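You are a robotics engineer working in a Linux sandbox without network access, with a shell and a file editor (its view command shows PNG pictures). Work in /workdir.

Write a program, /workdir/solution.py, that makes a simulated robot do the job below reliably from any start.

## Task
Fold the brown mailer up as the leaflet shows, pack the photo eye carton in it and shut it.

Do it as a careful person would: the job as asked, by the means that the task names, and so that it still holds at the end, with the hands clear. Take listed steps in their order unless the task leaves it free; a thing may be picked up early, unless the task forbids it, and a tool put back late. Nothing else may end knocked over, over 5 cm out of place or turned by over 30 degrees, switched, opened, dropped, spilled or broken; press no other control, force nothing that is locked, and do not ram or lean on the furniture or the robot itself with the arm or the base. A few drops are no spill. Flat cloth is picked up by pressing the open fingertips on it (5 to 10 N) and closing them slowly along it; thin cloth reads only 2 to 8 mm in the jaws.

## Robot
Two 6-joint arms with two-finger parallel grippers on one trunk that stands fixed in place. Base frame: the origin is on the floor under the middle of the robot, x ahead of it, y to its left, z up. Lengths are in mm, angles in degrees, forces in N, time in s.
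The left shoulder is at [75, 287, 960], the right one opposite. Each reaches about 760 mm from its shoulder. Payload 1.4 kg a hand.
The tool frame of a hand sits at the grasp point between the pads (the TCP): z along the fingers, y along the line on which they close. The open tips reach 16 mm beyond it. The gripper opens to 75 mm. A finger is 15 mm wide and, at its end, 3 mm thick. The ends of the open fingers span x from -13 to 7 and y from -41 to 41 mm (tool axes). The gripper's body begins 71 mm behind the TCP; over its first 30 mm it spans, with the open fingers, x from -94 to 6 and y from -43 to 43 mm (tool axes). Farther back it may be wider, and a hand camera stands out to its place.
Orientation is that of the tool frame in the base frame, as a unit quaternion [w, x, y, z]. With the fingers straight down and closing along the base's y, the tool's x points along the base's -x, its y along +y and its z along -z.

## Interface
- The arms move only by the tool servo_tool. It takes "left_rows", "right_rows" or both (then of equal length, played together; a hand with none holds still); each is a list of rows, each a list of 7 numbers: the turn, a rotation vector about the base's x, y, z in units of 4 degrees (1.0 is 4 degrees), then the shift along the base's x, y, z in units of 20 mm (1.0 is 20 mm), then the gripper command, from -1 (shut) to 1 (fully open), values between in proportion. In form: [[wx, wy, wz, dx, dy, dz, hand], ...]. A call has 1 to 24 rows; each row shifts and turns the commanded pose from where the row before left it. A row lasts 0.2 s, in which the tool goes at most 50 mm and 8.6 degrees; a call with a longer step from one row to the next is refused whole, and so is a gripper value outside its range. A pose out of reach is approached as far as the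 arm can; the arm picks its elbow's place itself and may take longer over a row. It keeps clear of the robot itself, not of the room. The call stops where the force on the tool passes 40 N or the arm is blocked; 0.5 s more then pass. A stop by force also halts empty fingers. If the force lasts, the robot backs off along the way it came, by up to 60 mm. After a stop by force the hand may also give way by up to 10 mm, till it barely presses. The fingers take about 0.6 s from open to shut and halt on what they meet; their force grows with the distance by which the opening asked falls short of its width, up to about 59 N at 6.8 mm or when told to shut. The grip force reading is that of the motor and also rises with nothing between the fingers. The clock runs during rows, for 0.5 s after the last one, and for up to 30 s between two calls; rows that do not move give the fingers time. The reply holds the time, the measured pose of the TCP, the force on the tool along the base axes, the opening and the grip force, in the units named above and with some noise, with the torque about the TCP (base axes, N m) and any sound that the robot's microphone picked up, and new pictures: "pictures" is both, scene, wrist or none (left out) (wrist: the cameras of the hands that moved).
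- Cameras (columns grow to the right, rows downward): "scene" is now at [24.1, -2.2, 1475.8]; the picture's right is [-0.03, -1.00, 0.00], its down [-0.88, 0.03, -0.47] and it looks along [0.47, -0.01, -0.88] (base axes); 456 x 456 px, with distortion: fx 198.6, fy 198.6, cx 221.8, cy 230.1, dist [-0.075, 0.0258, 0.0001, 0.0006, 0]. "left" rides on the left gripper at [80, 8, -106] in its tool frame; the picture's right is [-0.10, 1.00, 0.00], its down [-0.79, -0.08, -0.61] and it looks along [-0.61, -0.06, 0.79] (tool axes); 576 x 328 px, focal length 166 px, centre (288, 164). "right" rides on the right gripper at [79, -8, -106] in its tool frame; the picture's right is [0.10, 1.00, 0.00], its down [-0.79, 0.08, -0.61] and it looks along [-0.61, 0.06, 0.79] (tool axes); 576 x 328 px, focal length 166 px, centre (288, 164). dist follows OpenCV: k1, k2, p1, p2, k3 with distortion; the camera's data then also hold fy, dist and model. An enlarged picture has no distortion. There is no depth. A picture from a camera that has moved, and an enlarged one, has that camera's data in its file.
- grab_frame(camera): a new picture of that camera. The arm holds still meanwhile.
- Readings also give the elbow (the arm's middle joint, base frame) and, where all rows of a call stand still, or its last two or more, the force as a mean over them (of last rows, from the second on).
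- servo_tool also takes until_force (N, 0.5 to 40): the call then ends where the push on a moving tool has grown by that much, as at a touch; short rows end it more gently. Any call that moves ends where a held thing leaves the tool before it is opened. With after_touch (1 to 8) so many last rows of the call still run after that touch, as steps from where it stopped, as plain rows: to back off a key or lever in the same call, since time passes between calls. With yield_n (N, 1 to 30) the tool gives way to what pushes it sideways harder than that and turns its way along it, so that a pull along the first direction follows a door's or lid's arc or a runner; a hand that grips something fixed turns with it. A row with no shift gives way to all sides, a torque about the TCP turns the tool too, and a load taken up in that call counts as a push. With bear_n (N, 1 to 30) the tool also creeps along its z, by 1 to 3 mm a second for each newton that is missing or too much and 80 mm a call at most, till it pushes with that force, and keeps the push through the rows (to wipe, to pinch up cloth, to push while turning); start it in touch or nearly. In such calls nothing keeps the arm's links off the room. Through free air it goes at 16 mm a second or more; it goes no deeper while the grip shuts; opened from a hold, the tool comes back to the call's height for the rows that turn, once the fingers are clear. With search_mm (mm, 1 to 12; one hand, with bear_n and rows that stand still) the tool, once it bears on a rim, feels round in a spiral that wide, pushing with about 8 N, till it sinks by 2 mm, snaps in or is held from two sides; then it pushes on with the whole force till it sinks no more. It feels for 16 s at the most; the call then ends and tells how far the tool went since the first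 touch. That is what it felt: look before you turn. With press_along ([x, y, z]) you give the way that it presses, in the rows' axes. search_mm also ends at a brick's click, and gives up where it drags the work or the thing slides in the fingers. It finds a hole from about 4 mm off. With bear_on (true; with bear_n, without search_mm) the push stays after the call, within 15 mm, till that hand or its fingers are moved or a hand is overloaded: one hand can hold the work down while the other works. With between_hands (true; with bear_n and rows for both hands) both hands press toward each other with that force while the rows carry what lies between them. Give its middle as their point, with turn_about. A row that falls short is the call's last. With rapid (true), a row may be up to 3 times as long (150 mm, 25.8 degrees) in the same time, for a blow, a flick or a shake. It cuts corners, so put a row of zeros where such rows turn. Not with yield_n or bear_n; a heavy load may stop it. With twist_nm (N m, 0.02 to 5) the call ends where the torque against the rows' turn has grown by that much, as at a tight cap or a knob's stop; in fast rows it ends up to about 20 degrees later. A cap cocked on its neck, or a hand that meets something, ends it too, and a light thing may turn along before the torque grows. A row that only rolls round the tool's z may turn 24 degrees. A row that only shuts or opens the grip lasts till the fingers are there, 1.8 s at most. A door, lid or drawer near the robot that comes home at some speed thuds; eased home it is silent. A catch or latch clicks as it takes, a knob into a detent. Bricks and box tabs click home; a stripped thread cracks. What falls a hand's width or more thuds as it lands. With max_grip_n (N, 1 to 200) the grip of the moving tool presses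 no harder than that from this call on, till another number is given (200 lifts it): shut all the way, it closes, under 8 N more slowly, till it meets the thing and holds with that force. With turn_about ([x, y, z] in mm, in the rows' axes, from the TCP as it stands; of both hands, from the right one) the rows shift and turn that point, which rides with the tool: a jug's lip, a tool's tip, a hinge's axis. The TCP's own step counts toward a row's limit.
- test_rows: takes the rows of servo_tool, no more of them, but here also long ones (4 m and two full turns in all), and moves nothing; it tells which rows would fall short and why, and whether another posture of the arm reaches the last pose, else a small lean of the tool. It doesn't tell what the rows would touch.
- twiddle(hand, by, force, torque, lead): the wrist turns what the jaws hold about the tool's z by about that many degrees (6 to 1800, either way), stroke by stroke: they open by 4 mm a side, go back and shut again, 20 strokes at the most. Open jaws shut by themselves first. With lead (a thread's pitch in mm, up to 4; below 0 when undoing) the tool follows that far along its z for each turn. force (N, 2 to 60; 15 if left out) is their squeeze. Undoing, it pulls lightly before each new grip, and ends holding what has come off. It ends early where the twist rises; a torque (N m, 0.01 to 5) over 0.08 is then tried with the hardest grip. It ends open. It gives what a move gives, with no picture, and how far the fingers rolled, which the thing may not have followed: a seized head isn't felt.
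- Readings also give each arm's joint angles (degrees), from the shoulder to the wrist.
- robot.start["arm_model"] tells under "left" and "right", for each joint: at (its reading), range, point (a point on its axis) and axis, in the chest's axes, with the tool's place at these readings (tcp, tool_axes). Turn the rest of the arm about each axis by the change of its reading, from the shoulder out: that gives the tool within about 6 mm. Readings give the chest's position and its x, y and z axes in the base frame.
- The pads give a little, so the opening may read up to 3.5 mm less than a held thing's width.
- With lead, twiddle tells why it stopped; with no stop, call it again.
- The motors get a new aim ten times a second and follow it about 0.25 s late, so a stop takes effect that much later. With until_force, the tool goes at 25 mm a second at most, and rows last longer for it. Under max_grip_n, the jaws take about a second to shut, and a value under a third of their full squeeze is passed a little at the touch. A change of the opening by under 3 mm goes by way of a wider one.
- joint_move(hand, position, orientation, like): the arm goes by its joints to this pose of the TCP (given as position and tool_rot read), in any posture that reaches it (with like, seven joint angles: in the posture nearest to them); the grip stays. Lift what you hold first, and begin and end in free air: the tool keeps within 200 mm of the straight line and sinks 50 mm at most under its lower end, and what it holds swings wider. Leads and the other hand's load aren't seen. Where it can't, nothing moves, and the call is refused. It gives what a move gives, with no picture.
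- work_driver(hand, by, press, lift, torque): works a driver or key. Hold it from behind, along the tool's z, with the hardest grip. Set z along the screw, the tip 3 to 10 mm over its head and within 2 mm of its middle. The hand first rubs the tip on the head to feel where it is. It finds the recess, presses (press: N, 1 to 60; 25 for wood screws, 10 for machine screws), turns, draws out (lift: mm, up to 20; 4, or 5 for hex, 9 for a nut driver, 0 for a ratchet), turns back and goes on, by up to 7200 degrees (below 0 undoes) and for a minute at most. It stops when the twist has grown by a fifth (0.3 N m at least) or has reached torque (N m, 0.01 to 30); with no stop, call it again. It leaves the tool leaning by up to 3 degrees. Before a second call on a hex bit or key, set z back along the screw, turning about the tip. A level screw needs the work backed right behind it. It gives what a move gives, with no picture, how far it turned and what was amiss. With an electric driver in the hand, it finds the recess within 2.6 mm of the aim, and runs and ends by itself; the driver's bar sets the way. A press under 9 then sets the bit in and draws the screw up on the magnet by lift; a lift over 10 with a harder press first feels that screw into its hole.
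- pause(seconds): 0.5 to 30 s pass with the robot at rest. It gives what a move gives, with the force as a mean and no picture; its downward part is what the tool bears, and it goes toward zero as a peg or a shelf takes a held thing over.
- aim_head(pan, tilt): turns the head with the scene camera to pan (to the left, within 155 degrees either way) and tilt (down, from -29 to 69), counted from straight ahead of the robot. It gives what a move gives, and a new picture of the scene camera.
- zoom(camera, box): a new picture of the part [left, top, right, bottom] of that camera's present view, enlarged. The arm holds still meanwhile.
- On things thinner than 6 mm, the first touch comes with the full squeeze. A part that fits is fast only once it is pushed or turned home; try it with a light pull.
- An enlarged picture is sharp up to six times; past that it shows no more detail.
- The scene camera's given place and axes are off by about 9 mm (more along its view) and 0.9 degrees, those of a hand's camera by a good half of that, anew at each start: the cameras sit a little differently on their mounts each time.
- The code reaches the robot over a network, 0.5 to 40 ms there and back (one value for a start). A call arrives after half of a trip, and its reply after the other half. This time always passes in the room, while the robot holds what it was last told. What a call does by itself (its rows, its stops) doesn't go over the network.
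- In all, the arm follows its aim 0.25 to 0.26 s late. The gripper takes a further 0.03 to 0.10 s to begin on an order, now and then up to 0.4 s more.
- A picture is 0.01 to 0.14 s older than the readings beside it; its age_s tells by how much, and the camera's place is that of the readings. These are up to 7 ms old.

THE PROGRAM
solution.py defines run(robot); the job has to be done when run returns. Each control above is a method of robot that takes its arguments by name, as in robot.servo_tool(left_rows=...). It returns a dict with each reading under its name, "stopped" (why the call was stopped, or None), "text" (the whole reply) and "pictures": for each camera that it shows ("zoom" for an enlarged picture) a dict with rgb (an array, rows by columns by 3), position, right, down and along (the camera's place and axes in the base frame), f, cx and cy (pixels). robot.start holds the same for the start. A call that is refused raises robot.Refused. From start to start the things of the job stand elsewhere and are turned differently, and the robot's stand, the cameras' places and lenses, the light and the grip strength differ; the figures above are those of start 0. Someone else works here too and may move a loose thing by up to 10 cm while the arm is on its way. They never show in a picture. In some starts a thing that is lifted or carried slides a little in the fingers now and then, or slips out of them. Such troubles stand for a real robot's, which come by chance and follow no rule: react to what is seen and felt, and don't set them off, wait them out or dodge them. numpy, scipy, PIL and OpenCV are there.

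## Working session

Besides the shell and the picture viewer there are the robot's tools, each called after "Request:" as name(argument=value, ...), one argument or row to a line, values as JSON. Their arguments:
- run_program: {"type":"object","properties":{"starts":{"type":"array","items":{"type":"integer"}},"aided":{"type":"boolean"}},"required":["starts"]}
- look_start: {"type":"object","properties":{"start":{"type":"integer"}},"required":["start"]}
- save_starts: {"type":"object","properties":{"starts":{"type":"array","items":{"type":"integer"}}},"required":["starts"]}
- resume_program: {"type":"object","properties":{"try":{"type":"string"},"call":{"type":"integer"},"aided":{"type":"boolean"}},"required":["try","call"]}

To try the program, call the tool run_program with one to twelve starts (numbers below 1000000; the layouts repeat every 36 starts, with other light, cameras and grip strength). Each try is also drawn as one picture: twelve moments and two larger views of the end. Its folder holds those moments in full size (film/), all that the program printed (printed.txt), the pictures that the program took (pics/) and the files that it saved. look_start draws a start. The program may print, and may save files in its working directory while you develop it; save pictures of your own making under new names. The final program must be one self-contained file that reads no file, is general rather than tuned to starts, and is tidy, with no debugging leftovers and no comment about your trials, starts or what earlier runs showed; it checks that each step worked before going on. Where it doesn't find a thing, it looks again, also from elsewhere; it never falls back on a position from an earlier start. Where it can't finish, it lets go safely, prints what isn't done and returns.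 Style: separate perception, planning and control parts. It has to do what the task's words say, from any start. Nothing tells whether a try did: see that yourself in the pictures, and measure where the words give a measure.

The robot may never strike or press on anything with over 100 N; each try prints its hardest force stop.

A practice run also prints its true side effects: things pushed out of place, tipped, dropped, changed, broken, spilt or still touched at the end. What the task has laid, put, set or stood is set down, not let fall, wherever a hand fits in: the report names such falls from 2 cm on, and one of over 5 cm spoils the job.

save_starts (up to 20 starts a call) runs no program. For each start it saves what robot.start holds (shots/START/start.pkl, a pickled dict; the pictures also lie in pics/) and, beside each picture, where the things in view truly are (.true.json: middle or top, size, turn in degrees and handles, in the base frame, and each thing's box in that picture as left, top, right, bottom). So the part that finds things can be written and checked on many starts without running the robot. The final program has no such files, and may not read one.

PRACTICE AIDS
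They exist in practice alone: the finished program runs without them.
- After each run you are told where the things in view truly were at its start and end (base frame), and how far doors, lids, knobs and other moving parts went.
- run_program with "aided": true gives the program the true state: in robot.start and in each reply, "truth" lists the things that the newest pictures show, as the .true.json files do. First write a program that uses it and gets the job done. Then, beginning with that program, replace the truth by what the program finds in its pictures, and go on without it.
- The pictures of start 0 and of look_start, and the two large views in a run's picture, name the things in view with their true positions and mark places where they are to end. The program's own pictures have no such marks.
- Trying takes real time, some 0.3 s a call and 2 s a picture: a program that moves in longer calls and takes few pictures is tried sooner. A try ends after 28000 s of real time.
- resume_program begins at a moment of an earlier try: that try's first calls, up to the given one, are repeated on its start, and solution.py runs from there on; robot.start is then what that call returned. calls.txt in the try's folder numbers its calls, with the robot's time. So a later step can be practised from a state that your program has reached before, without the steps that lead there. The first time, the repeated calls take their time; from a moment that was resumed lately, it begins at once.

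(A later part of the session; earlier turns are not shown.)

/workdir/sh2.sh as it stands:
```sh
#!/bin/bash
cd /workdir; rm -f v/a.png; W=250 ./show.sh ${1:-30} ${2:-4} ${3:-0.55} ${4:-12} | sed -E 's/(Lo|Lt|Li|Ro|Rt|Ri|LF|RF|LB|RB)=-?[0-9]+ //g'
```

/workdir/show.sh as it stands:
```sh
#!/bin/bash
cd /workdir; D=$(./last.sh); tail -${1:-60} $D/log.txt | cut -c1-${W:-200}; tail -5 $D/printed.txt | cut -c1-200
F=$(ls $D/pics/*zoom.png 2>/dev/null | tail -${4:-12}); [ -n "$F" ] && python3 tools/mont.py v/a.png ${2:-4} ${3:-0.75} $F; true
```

```bash
cd /workdir && ./sh2.sh 60 4 0.55 8 | sed -E 's/ gap[0-9]+ F \[[^]]*\]//'
```

```text
#376  r [104.8  17.9 158.8] e [ 1.4  1.3 -0.2] 0d o16 B=86 Lw=88 Rw=54 F=90 | dM [0. 0.] 0.0 t0
#379 straddle r [140.7  63.5 124.4] e [1.2 0.7 1.4] 0d o40 
#381 90 r [ 93.   61.3 122.7] e [ 0.6  2.2 -0.6] 1d o47 B=86 Lw=88 Rw=79 F=90 | dM [-0.4 -0.6] 0.1 t0
#383 over r [ 72.4  64.4 120.6] e [ 5.5  5.6 -2.7] 1d o34 B=86 Lw=88 Rw=117 F=90 lid=-4 | dM [-2.   0.3] 0.8 t0
#385 squeezed r [ 71.4  66.4 120.4] e [ 9.   1.6 -2.4] 2d o6 B=86 Lw=88 Rw=164 F=90 | dM [-2.8  0.3] 1.1 t0
#388 rest r [141.3  60.4 120.6] e [ 1.9  1.8 -2.8] 1d o49 B=86 Lw=88 Rw=85 F=90 | dM [-3.   0.3] 1.1 t0
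== saved 388
#396 held r [ 40.2  73.  185. ] e [ 2.2  0.7 -5.1] 0d o2 B=86 Lw=88 Rw=85 F=90 | dM [-2.8 -0.1] 0.7 t0
#398 turned r [ 40.1  45.5 172.1] e [ 2.1  0.5 -1.2] 1d o2 B=86 Lw=88 Rw=85 F=90 lid=2 flap=70 | dM [-3.3 -0.2] 0.5 t0
#400 back r [ 38.6 122.9 137.1] e [0.6 1.1 5.4] 1d o2 B=83 Lw=88 Rw=78 F=90 lid=-39 flap=116 | dM [-3.8  0.7] 1.0 t0
#402 fore r [ 41.2  22.4 170.7] e [ 3.2  5.8 -1.3] 1d o2 B=84 Lw=88 Rw=78 F=90 lid=15 flap=60 | dM [-2.7 -2.7] 0.0 t0
#405 free r [ 71.8  11.5 189.8] e [ 2.   1.7 -3.1] 0d o20 B=84 Lw=88 Rw=78 F=90 lid=3 flap=59 | dM [-2.7 -3.2] -0.1 t0
#406  r [ 74.5  14.8 189.8] e [ 2.   1.7 -3.1] 0d o20 B=84 Lw=88 Rw=78 F=90 lid=3 flap=59 | dM [0. 0.] 0.0 t0
== saved 406
#408 straddle r [ 30.   64.8 212.3] e [-0.  -0.8 -1.3] 0d o42 
#410 90 r [ 32.4  60.8 164.3] e [ 2.4  0.6 -4.4] 1d o47 B=86 Lw=88 Rw=78 F=90 lid=17 flap=59 | dM [ 0.  -0.3] -0.1 t0
#412 over r [ 33.6  71.4 138.8] e [ 3.6 12.8 -4.5] 2d o34 B=87 Lw=88 Rw=78 F=90 lid=12 flap=58 | dM [ 0.  -0.4] 0.2 t0
#414 squeezed r [ 32.6  68.1 135.9] e [ 2.6  3.8 -2.5] 1d o0 B=87 Lw=88 Rw=78 F=90 lid=5 flap=58 | dM [ 0.  -0.4] 0.2 t0
== saved 414
```

```bash
cd /workdir; ls; cat dev/job.py; cat sh2.sh
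```

```text
build.py
dev
last.sh
pics
runs
sh2.sh
shots
show.sh
solution.py
src
start0
tools
v
from lab import *
P=dict(X=62,ln=15,xs=-1,tilt=35,az=5,el=52,roll=52,fpre=100,fpush=(20,-20,-40,58),fhold=(22,-6,0),bhead=-85,bpress=(5,2,-30),fpress=(22,-10,-25))
def strong(L,h,g): return g._replace(force=L.H.arms[h].bearable(g,g.force))
def shift(L,g,*v): return g._replace(tip=g.tip+L.M.rot@vec(*v))
def hold(L,h,p,ln,F=18,up=40):
    H=L.H; S=Side(L.M,h)
    H.move(h,S.at((*p,up+40),ln),S.at((*p,14),ln),speed=25); H.settle(h,2); H.move(h,S.at((*p,2),ln),speed=6); H.move(h,strong(L,h,S.at((*p,2),ln,0,(0,0,-F)))); L.st(h,'hold')
def front_grip(L,f,down=0,o=0,r=0,base=None,h='right'):
    x,y,ln,xs=L.data[h]; s=SIGN[h]
    return tag(grip(L.M,{'front':f},'front',(x*s,y-r),ln*s,xs*s,o,W((0,0,-down)),base),{'front':f})
def carry(L,T,f,lift=4,h='right'):
    H=L.H; M0=L.M; way=[]
    for u in np.linspace(0,1,5):
        L.M=Place(*(M0.values()+(T.values()-M0.values())*u)); g=front_grip(L,f,h=h); way.append(g._replace(tip=g.tip+EZ*lift))
    L.expect(skip=NAMES); H.move(h,*way,speed=8,spin=3); H.move(h,front_grip(L,f,6,h=h),speed=3); L.st(h,'carried','z',move=True)
def scoop(L):
    H=L.H; M=L.M; h='right'; X,tilt=P['X'],P['tilt']; L.data[h]=(X,-82,P['ln'],P['xs'])
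    hold(L,'left',(30,-30),(22,8,0)); L.expect(skip=family('front'))
    def g(a,e,o,F=0,out=0):
        rot,sh=frame(M,{'front':a},'front'); edge=sh+rot@vec(X,-109.3-out,-1.5)
        down=M.rot@vec(0,sin(tilt),-cos(tilt)); inw=M.rot@vec(0,cos(tilt),sin(tilt))
        return Goal(edge+down*e+inw*o/2,front_grip(L,90-tilt).rot,o,W(inw*F+rot[:,2]*F*.3))
    H.move(h,g(0,-60,75,0,12),g(0,-10,75,0,12),speed=35); H.settle(h,1.5)
    H.move(h,g(0,18,75,0,10),g(0,18,75,0,0),speed=6)
    H.move(h,g(6,18,75,1.3),g(12,18,75,2.5),g(20,19,75,3),g(28,20,70,3),g(36,22,60,3),g(45,25,45,3),g(53,30,24,3.5),speed=5)
    H.move(h,front_grip(L,55,0,10,-3)._replace(force=H.goal[h].force*.6),front_grip(L,55,r=-3),Goal(),Goal()); L.st(h,'pinched','z',move=True)
    if not L.dry:
        rot,sh=frame(L.M,{'front':L.angles['front']},'front'); L.data[h]=(*((H.tip(h)-sh)@rot)[:2],P['ln'],P['xs']); print(L.data[h])
    L.expect({'front':55},family('front'))
def pitch(L,top=88):
    H=L.H; M=L.M
    def T(f,p=0,down=0,peak=0):
        R=turn(EX,-p); c=vec(0,56.5,1.5); base=(M.rot@R,M.world(c-R@c)); g=front_grip(L,f,base=base)
        Mf=crease_moment('front',f,55); Mb=crease_moment('back',p,peak); hinge=base[1]+base[0]@vec(62,-56.5,1.5)
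        return g._replace(force=W(base[0]@vec(0,down,(Mb-Mf+14*cos(p))/113),-Mf*M.rot[:,0],hinge-g.tip))
    L.lift('left',10); hold(L,'left',(40,86),(27,25,25),up=10)
    H.move('right',*[T(55-.8*p,p,1.5) for p in (5,15,30,45,60,75,top)],speed=10); L.st('right','pitched','z')
    H.move('right',T(0,70,1,top),T(20,46,1,top),speed=15)
    L.lift('left',10); H.move('left',Side(M,'left').at((150,90,100),(35,10,25)),speed=25)
    H.move('right',*[T(f,p)._replace(force=NO_FORCE) for f,p in ((30,35),(43,20),(55,5))],front_grip(L,62,2),front_grip(L,70,5),speed=12); L.st('right','down','z',move=True)
def clear(M,g,angles,names,way,gap=0):
    Q=M.world(card_points(angles,FINE[np.isin(FINE[:,0],[NAMES.index(k) for k in names])],-1.5)); way=M.rot@vec(*way)
    for k in range(90):
        if hand_gap(g._replace(tip=g.tip+way*k),Q).min()>=-.3: break
    return tag(g._replace(tip=g.tip+way*(k+gap)),angles)
def raise_back(L,a0=30):
    H=L.H; S=Side(L.M,'left'); M=L.M; fam=family('back'); hd=P['bhead']
    def A(a,h,gap=0,by=0): return clear(M,S.at((74,46+154*cos(a),1.5+154*sin(a)-h),(36,by,hd),0,(0,-.5*(gap==0),0)),{'back':a},fam,EY,gap)
    def T(a,F,r,ln,t=-4.5): return clear(M,S.on('back',{'back':a},(68,56.5+r,t),ln,0,F),{'back':a},fam,(0,sin(a),-cos(a)))
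    L.expect({'back':a0,'front':90}); g=A(a0,40,20,-4)
    H.follow({'left':[shift(L,g,-100,-60,105),shift(L,g,-75,-10,70),shift(L,g,-45,0,20),g],'right':[front_grip(L,92,6)]},speed=20); L.st('left','behind','z')
    def both(*rows): H.follow({'left':[g for g,f in rows],'right':[front_grip(L,f,6)._replace(force=W((0,0,-6))-W(g.force[:3]*[1,1,0],arm=(g.tip-front_grip(L,f).tip)*[1,1,0])) for g,f in rows]},speed=10)
    both((A(a0,40,0,-4),92),(A(42,38,0,-2),92),(A(55,36),92),(A(68,36,by=8),92)); L.st('left','68','z')
    def N(a,r,ln,m=170): n=m/r; return T(a,(0,-n*sin(a)-.35*n*cos(a),n*cos(a)-.35*n*sin(a)),r,ln)
    both((N(76,95,(35,26,-70),80),92),(N(82,66,(33,38,-50),110),92),(N(95,52,(32,42,-35),150),88)); L.st('left','95','z')
    both((N(108,48,(28,38,-35)),75),(N(120,47,(24,32,-35)),60),(N(134,47,(18,22,-35),185),52)); L.st('left','134','z')
    if not L.dry and L.angles['back']<100: return False
    out=[front_grip(L,48,0,30,-2),front_grip(L,48,0,30,34)]; out.append(shift(L,out[1],110,25,20))
    def away(): H.move('right',*out,speed=20); L.st('right','away')
    H.move('right',front_grip(L,48,6)._replace(force=H.goal['right'].force))
    flatten(L,'left','back',(18,22,-35),P['bpress'],away)
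    H.move('right',*out[::-1],speed=15); H.move('right',front_grip(L,48)); H.move('right',front_grip(L,48,6)); L.st('right','again','z')
    both((N(130,47,(18,22,-35),90),48),(N(118,48,(24,26,-40),60),55),(N(104,50,(28,28,-55),30),70),(N(90,56,(33,22,-72),0),85),(N(76,60,(36,22,-80),0),92)); L.st('left','back','z')
    H.move('left',S.at((160,95,80),(30,15,-80)),S.at((150,5,125),(20,0,-70)),speed=20); L.st('left','off','z',move=True); L.expect({'back':88}); return True
def flatten(L,h,wall,ln0,ln,between=None):
    H=L.H; S=Side(L.M,h); t=PANELS[wall].outward[1]; p=L.M.local(H.tip(h)); r=np.hypot(p[1]*t-56.5,p[2]-1.5); a=bearing((p[1]*t-56.5,p[2]-1.5)); print(f'r {r:.0f} a {a:.0f}') if not L.dry else 0
    U=lambda b,F,ln=ln,k=.2: tag(strong(L,h,S.at((p[0]*SIGN[h],t*(56.5+r*cos(b)),1.5+r*sin(b)),ln,0,(0,-t*F*k,-F))),{wall:b+3})
    H.move(h,U(a+4,8,ln0,.15),speed=5); L.st(h,'8N','z')
    if between: between()
    H.move(h,U(138,12,ln0),U(141,14),speed=5,spin=3); L.st(h,'turned','z')
    H.move(h,U(147,20),U(160,32),Goal(),speed=5); L.st(h,f'pressed {H.goal[h].force[2]:.0f}','z'); H.move(h,U(143,8,k=.1),U(138,7,ln0,.1),speed=5,spin=3); L.st(h,'eased','z')
def over_front(L):
    H=L.H; h='right'; S=Side(L.M,h); L.expect({'back':88,'front':92,'left back ear':-38,'right back ear':-38})
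    H.move('left',Side(L.M,'left').at((90,14,100),P['fhold'])); hold(L,'left',(55,16),P['fhold'],F=28,up=25); bx,by,hd,X=P['fpush']
    H.move(h,front_grip(L,P['fpre']),spin=5); L.st(h,'pre','z'); L.expect(skip=family('front'))
    H.move(h,front_grip(L,58)); H.move(h,front_grip(L,58,0,20),front_grip(L,58,0,20,45)); L.expect({'front':55})
    def T(a,F=0,r=45,t=-5): return tag(S.on('front',{'front':a},(X,-56.5-r,t),(bx,by,hd),0,(0,F*sin(a),F*cos(a))),{'front':a})
    H.move(h,T(58,0,85,-25),T(58,0,45,-20),speed=15); H.settle(h,1.5); L.st(h,'before','z')
    H.move(h,T(75,1),T(100,2.2),speed=6); L.st(h,'100','z'); H.move(h,T(120,3.4),T(133,4,t=-3),speed=6); L.st(h,'133','z')
    if not L.dry and L.angles['front']<120: return False
    flatten(L,h,'front',(bx,by,hd),P['fpress'])
    H.move(h,T(120,1),T(100),T(88,t=-12),T(88,0,80,-12),speed=8); L.st(h,'off','z',move=True); L.expect({'front':88,'left front ear':-38,'right front ear':-38}); return True
def overhang(d,x,yaw,over=22):
    v=turn(EZ,yaw)@vec(P['X'],-109.3,0); return x,(d-over)*2**.5-v[0]-v[1]-x,yaw
OTHER={'left':'right','right':'left'}
P.update(eback=(42,0,-80),efront=(27,8,10),eboth=(38,0,0),sunder=(45,10,-98))
def take_front(L,h,f=86,x=62,ln=36,xs=1):
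    H=L.H; L.data[h]=(x,-82,ln,xs); L.expect(skip=('front',))
    H.move(h,front_grip(L,f,0,40,60,h=h),front_grip(L,f,0,40,40,h=h),speed=20); H.settle(h,2); H.move(h,front_grip(L,f,0,40,h=h),speed=10)
    H.move(h,front_grip(L,f,h=h)); H.move(h,front_grip(L,90,6,h=h)); L.st(h,'took','z',move=True); regrip(L,h); L.expect({'front':90})
def ears(L,h,z=25):
    H=L.H; S=Side(L.M,h); be,fe=f'{h} back ear',f'{h} front ear'
    def E(t,a,ln,r=42,off=9): return tag(S.at((90+r*cos(a)+off*sin(a),t*(56.5-r*sin(a)+off*cos(a)),z),ln),{be if t>0 else fe:max(a,-12)})
    ln=P['eback']
    H.move(h,S.at((175,50,70),ln),S.at((170,105,40),ln),S.at((133,105,z),ln),speed=25); H.settle(h,2.5); L.st(h,'behind ear')
    H.move(h,E(1,0,ln,44),E(1,30,ln),E(1,60,ln,40),E(1,85,ln,38),speed=8); L.st(h,'back ear','z'); L.expect({be:40})
    ln=P['efront']
    H.move(h,S.at((150,0,z+15),P['eback']),S.at((150,-45,62),ln),S.at((140,-84,50),ln),S.at((130,-84,z),ln),speed=20); L.st(h,'before ear','z')
    H.move(h,E(-1,0,ln,44,6),E(-1,30,ln,off=7),E(-1,60,ln,40),E(-1,85,ln,38,11),speed=8); L.st(h,'front ear','z'); L.expect({fe:40})
    B=lambda X,o,a=None,F=0: S.at((X,0,z),P['eboth'],o) if a is None else tag(S.at((X,0,z),P['eboth'],o,(-F,0,F*.2)),{be:a,fe:a})
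    H.move(h,B(155,0),B(155,75),speed=20); H.settle(h,2); L.st(h,'between','z')
    H.move(h,B(125,75,50,1.5),B(103,62,88,4.5),speed=7); L.st(h,'ears 90','z')
    H.move(h,B(85,68,130,4),B(66,75,158,2.5),speed=7); L.st(h,'ears in','z')
    H.move(h,B(100,66,92),B(135,66,80),speed=10); L.st(h,'ears rest','z'); L.expect({be:85,fe:85})
def poke(L,h):
    H=L.H; S=Side(L.M,h); ln=P['eback']; L.expect(skip=family('back'))
    H.move(h,S.at((190,60,110),ln),S.at((170,150,110),ln),S.at((108,150,112),ln),speed=25); H.move(h,S.at((108,50,112),ln),speed=12); L.st(h,'poke','z')
    H.move(h,S.at((108,85,112),ln),speed=6); H.move(h,S.at((165,85,105),ln),speed=20); L.expect(); L.st(h,'poked','z')
def side(L,h,first=True):
    H=L.H; S=Side(L.M,h); o1=P['sunder']; k=OTHER[h]; s=SIGN[k]; O,T,I=(f'{h} {n}' for n in ('outer','top','inner'))
    def K(r,down=0):
        R=turn(EY,-r*s); c=vec(-93*s,0,1.5); base=(L.M.rot@R,L.M.world(c-R@c)); g=front_grip(L,90,base=base,h=k)
        return g._replace(force=W((0,0,-down)) if down else W((0,0,-1),-s*110*L.M.rot[:,1],L.M.world(c)-g.tip))
    top=P['roll']; H.move(h,S.at((255,30,110),(30,10,-90)),speed=25); L.expect(skip=NAMES)
    H.move(k,*[K(top*u) for u in (.1,.25,.5,.75,1)],speed=10); L.st(k,'rolled','z')
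    H.move(k,*[K(top*u) for u in (.75,.5,.25)],K(0,2),K(0,8),speed=12); L.st(k,'down','z',move=True); regrip(L,k); S=Side(L.M,h); L.expect({O:25})
    if first: poke(L,h)
    H.move(h,S.at((228,8,80),o1),S.at((218,8,15),o1),speed=20); H.settle(h,2.5); H.move(h,S.at((186,8,20),o1),S.at((180,8,40),o1),speed=10); L.st(h,'under','z')
    def A(a,ln,Y=8,rad=94,t=-5): return tag(S.at((93+rad*cos(a)-t*sin(a),Y,1.5+rad*sin(a)+t*cos(a)),ln),{O:a})
    H.move(h,A(38,o1,rad=90),A(55,(43,8,-98)),A(75,(35,2,-96)),A(90,(22,-5,-95),0),speed=10); L.st(h,'up','z')
    if not L.dry and L.angles[O]<70: return False
    def B(a,ln,rad=36,t=-5): return tag(S.at((93-rad*sin(a)-t*cos(a),-4,54.5+rad*cos(a)-t*sin(a)),ln),{O:90,T:a*.7,I:a*.3})
    H.move(h,B(25,(15,-10,-92)),B(50,(8,-14,-90)),B(70,(0,-17,-90)),speed=8); L.st(h,'70','z'); L.save(); L.expect({O:90},skip=(T,I))
    def C(X,z,o,F=(0,0,0)): return S.at((X+o/2,-6,z),(0,-17,-90),o,F)
    H.move(h,C(60,66,38,(-2,0,-3)),C(54,60,44,(0,0,-3)),speed=6); L.st(h,'flat','z')
    H.move(h,C(57,46,40,(0,0,-3)),C(62,37,34,(0,0,-2)),speed=5); L.st(h,'45','z'); L.save()
    return latch(L,h)
def latch(L,h):
    H=L.H; S=Side(L.M,h); O,T,I=(f'{h} {n}' for n in ('outer','top','inner'))
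    def C(X,z,o,F=0): return S.at((X+o/2,-6,z),(0,-17,-90),o,(0,0,-F))
    H.move(h,C(68,29,28,2),speed=4)
    for o,F in ((8,10),(8,16),(7,18),(9,18)):
        H.move(h,C(75,19,20,3),speed=4); L.st(h,'deep','z')
        for _ in range(3):
            if H.move(h,C(89.5-o/2,26,o,-1),Goal(),speed=2) is not False: break
        L.st(h,f'light {0 if L.dry else H.reply[h+"_grasp_force"]}','z'); ok=L.dry
        if H.opening(h)<11.5: H.move(h,C(89.5-o/2,12,o,F),speed=3); ok=L.dry or 'click' in H.reply['text']; L.st(h,'slid','z')
        H.move(h,C(89.5-o/2,22,o))
        if ok: break
        H.move(h,C(75,26,20))
    H.move(h,C(72,20,35)); H.move(h,C(72,90,35)); L.st(h,'away','z',move=True); L.expect({O:90,T:90,I:90}); return ok
def let_go(L,h):
    H=L.H; L.expect(skip=('front',)); H.move(h,front_grip(L,90,h=h),front_grip(L,90,0,24,h=h)); H.move(h,front_grip(L,90,0,24,45,h=h)); g=H.goal[h]; H.move(h,shift(L,g,110*SIGN[h],15,35),speed=25); L.st(h,'let go'); L.expect()
def regrip(L,h):
    if L.dry: return
    rot,sh=frame(L.M,{'front':L.angles['front']},'front'); p=(L.H.tip(h)-sh)@rot; L.data[h]=(p[0]*SIGN[h],p[1],*L.data[h][2:])
def pack(L,c,yaw):
    H=L.H; h='right'; arm=H.arms[h]; M=L.M; best=None
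    for flip in (0,180):
      u=vec(cos(yaw+flip),sin(yaw+flip),0); v=np.cross(EZ,u)
      for a in range(-15,46,6):
        for b in (0,-6,6,-12,12):
          R=axes(-unit(EZ+u*np.tan(np.radians(a))+v*np.tan(np.radians(b))),u)
          for end in (0,180):
            T=turn(EZ,M.yaw+end-yaw-flip); g0=Goal(vec(c[0],c[1],736),R,0,NO_FORCE); g1=Goal(M.world((8,-8,9.5)),T@R,0,NO_FORCE)
            m=min(arm_balls(arm,g._replace(tip=g.tip+EZ*dz))[2] for g in (g0,g1) for dz in (0,75))
            sc=min(m,20)-abs(b)*.4-abs(a)*.03-(80 if (g1.rot[:,0]@M.rot[:,0])<0 else 0)
            if best is None or sc>best[0]: best=sc,g0,g1,(flip,a,b,end,m)
    _,g0,g1,info=best; print(info); up=lambda g,dz,o: g._replace(tip=g.tip+EZ*dz,opening=o)
    H.move(h,shift(L,up(g1,110,75),215,-10,0),up(g0,110,75),up(g0,40,75),speed=25,spin=8); H.settle(h,2); H.move(h,up(g0,0,75),speed=8); H.move(h,up(g0,0,44),Goal()); L.st(h,'carton')
    H.move(h,up(g0,75,44),shift(L,up(g1,75,44),215,-10,0),up(g1,75,44),up(g1,20,44),speed=15); H.settle(h,2); H.move(h,up(g1,0,44)._replace(force=W((0,0,-4))),speed=4); L.st(h,'down')
    H.move(h,up(g1,1,62)); H.move(h,up(g1,80,62),shift(L,up(g1,110,62),150,-30,0),speed=15); L.st(h,'packed','z')
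def lid_angles(L): return {k:L.angles.get(k,0) for k in ('back','lid')}
def crease(L,h,name,top=80,ln=45,along=None,squeeze=False,r=27):
    """pinch, turn, then straddle and squeeze; name is 'wing' or 'flap'"""
    H=L.H; S=Side(L.M,h); A=lid_angles(L); n='flap' if name=='flap' else 'right wing'; real=n if name=='flap' else f'{h} wing'; L.expect(skip=(real,))
    pn=PANELS[n]; out=vec(*pn.outward); ang=-ln if name=='flap' else 90-ln; along=along or (45 if name=='flap' else 178)
    spot=lambda r: pn.hinge+out*r+np.abs(out[::-1])*along
    rot,sh=panel_poses(A)['lid']; axis=L.M.rot@rot@vec(PANELS[real].outward[1],-PANELS[real].outward[0],0); ln_=crease_length(n)
    def G(a,o,back=0,m=0):
        g=S.grip(n,{**A,n:a},spot(r),ang,-1,o); return g._replace(tip=g.tip-g.rot[:,2]*back,force=W(m=axis*m*ln_))
    H.move(h,G(0,50,90),G(0,50,45),speed=25); H.settle(h,2); H.move(h,G(0,50),speed=10); H.move(h,G(0,0)); L.st(h,'held','z')
    H.move(h,G(15,0,0,1),G(30,0,0,.6),*[G(a,0,0,.45) for a in np.linspace(30,top,8)[1:]],speed=5,spin=4); L.st(h,'turned','z')
    a=top*.58; H.move(h,*[G(b,0) for b in np.linspace(top,a,4)[1:]]); H.move(h,G(a,16),G(a,16,45),speed=12); L.st(h,'free','z'); L.expect({real:a})
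    if squeeze: crush(L,h,name,top*.49,ln,along,squeeze)
def crush(L,h,name,rest,ln=45,along=30,mode=True):
    H=L.H; S=Side(L.M,h); A=lid_angles(L); n='flap' if name=='flap' else 'right wing'; real=n if name=='flap' else f'{h} wing'
    pn=PANELS[n]; out=vec(*pn.outward); spot=lambda r: pn.hinge+out*r+np.abs(out[::-1])*along; rot,sh=panel_poses(A)['lid']
    nn=L.M.rot@rot[:,2]; o3=L.M.rot@rot@vec(*PANELS[real].outward,0); k=crease_length(n)/154
    def T(a,F=0,rad=35,up=0,gap=16,n=None):
        o=(n or rad*sin(a))+gap; g=S.grip('lid',A,spot(rad*cos(a)+(5 if name=='flap' else 10)+up),-ln,-1,o)
        return g._replace(tip=g.tip+nn*(o/2-gap),force=W((nn*cos(a)-o3*sin(a))*F*k))
    a0=rest-10; far=T(a0,up=22)
    H.move(h,far._replace(tip=far.tip+EZ*12),far,speed=20); H.settle(h,2); L.st(h,'straddle'); L.expect(skip=(real,'lid'))
    H.move(h,T(a0),T((a0+90)/2,1.5,33),T(90,2.5,32),speed=6); L.st(h,'90','z'); H.move(h,T(115,3,33,gap=14),T(135,3,36,gap=9),speed=6); L.st(h,'over','z')
    H.move(h,T(150,1,36,gap=4),T(180,0,30,gap=1.5,n=6)._replace(opening=0 if mode=='keep' else 7),Goal(),speed=4); L.st(h,'squeezed','z')
    if mode=='keep': L.expect({real:170}); return
    H.move(h,T(150,gap=6),T(130,gap=10),T(110),T(90),T(70),speed=6); H.move(h,T(70,up=35),speed=15); L.st(h,'rest','z'); L.expect({real:90})
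def flap(L,h,X=38,ln=45,tool=68,back=-52,fore=10):
    H=L.H; S=Side(L.M,h); A=lid_angles(L); L.expect(skip=('flap',)); a0=A['back']+A['lid']-90; axis=L.M.rot[:,0]
    def G(a,t,o=0,out=0,m=0,F=0):
        An={'back':A['back'],'lid':a+90-A['back'],'flap':t-a}; g=S.grip('flap',An,(X,218.7+27),-ln,-1,o,(0,-F*cos(a),-F*sin(a)))
        return tag(g._replace(tip=g.tip-g.rot[:,2]*out,force=g.force+W(m=axis*m*154)),An)
    H.move(h,G(a0,a0,50,90),G(a0,a0,50,45),speed=25); H.settle(h,2); H.move(h,G(a0,a0,50),speed=10); H.move(h,G(a0,a0)); L.st(h,'held','z')
    H.move(h,G(a0,a0+15,m=1),*[G(a0,t,m=.5) for t in np.linspace(a0+30,tool,4)],speed=5,spin=4); L.st(h,'turned','z')
    H.move(h,G(a0-14,tool,m=.5,F=-2),*[G(a,tool,m=.6,F=-1.5) for a in np.linspace(-28,back,3)],speed=6); L.st(h,'back','z')
    H.move(h,*[G(a,tool,m=.3) for a in np.linspace(back,fore,6)[1:]],speed=8); L.st(h,'fore','z')
    H.move(h,G(0,60)); H.move(h,G(0,60,20),G(0,60,20,45),speed=12); L.st(h,'free','z')
def take_lid(L,h,X=71,y=136,ln=60):
    H=L.H; S=Side(L.M,h); A=lid_angles(L); L.expect(skip=('lid',f'{h} wing'))
    def G(o,back=0): g=S.grip('lid',A,(X,y),-ln,-1,o); return g._replace(tip=g.tip-g.rot[:,2]*back)
    H.move(h,G(50,110),G(50,75),speed=25); H.settle(h,2); H.move(h,G(50),speed=10); H.move(h,G(0)); L.st(h,'lid held','z',move=True); L.expect(); return G
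def shut(L,h,X=30,ln=45):
    H=L.H; k=OTHER[h]; S=Side(L.M,h); A=lid_angles(L); B=A['back']; a0=A['back']+A['lid']-90
    def T(a,th,tilt,F=0,r=29,o=None,up=0,gap=0):
        """lid angle a, flap angle th, tool leaning toward the front by tilt"""
        rot,sh=panel_poses({'back':B,'lid':a+90-B})['lid']; Rt=turn(EX,tilt); y=Rt@EY; c=sh+rot@vec(X,218.7,0)
        front=c+rot@vec(0,r*cos(th)+1.5*sin(th),r*sin(th)-1.5*cos(th)); nn=rot[:,2]
        w=((front-c)@nn+1.5+gap)/(-y@nn); rear=front+y*w; o=o or w
        R=Rt@axes(-vec(sin(ln),0,cos(ln)),EX); tip=rear-y*o/2+Rt@vec(0,0,7*sin(ln)+up)
        return tag(S.world(tip,R,o,F*(nn-EZ*.5*(a<60))),{'lid':a+90-B,'flap':th})
    L.expect(skip=family('lid')); g0=H.goal[h]; rot,sh=frame(L.M,A,'lid'); c=sh+rot@vec(0,109.4,0); ax=L.M.rot[:,0]
    def K(a,m): R=turn(ax,a-a0); return tag(Goal(c+R@(g0.tip-c),R@g0.rot,0,W(m=ax*m)),{'lid':a+90-B})
    H.move(h,K(10,150),K(20,100),K(35,70),speed=5,spin=3); L.st(h,'35','z'); H.move(h,K(45,80),K(55,80),speed=5,spin=3); L.st(h,'55','z'); L.save()
    H.move(h,T(57,150,50,1,r=30),T(62,130,44,1,r=30),speed=4); L.st(h,'62','z')
    H.move(h,T(69,122,40,1.5,r=28),T(76,118,38,1.5,r=25),speed=4); L.st(h,'76','z'); L.save()
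    g=T(76,118,38,r=25); rear=L.M.local(g.tip)*[SIGN[h],1,1]+turn(EX,38)@vec(0,g.opening/2,-7*sin(ln)); rot,sh=panel_poses({'back':B,'lid':76+90-B})['lid']; spot=(rear-sh)@rot
    def U(a,tilt,o,F,up=0):
        rot,sh=panel_poses({'back':B,'lid':a+90-B})['lid']; Rt=turn(EX,tilt)
        return S.world(sh+rot@spot+Rt@vec(0,-o/2,7*sin(ln))+EZ*up,Rt@axes(-vec(sin(ln),0,cos(ln)),EX),o,(0,0,-F))
    H.move(h,U(77,20,g.opening+2,2),U(79,5,48,2),U(82,3,60,2),speed=4); L.st(h,'clear','z')
    H.move(h,U(94,3,60,8),Goal(),speed=4); L.st(h,'pressed','z'); H.move(h,U(92,3,60,0),U(90,3,60,0,15),speed=4); H.move(h,U(90,3,60,0,70),speed=20); L.st(h,'shut','z')
def seq(L):
    H=L.H; G=take_lid(L,'left'); L.save(); crease(L,'right','wing',95,squeeze=True); L.save(); crease(L,'right','flap',72,along=30,squeeze='keep'); L.save()
    H.move('left',G(30)); H.move('left',G(30,75),speed=15); crease(L,'left','wing',95,squeeze=True); H.move('left',Side(L.M,'left').at((200,0,130),(35,0,-40),30),speed=25); L.save(); shut(L,'right')
#!/bin/bash
cd /workdir; rm -f v/a.png; W=250 ./show.sh ${1:-30} ${2:-4} ${3:-0.55} ${4:-12} | sed -E 's/(Lo|Lt|Li|Ro|Rt|Ri|LF|RF|LB|RB)=-?[0-9]+ //g'
```

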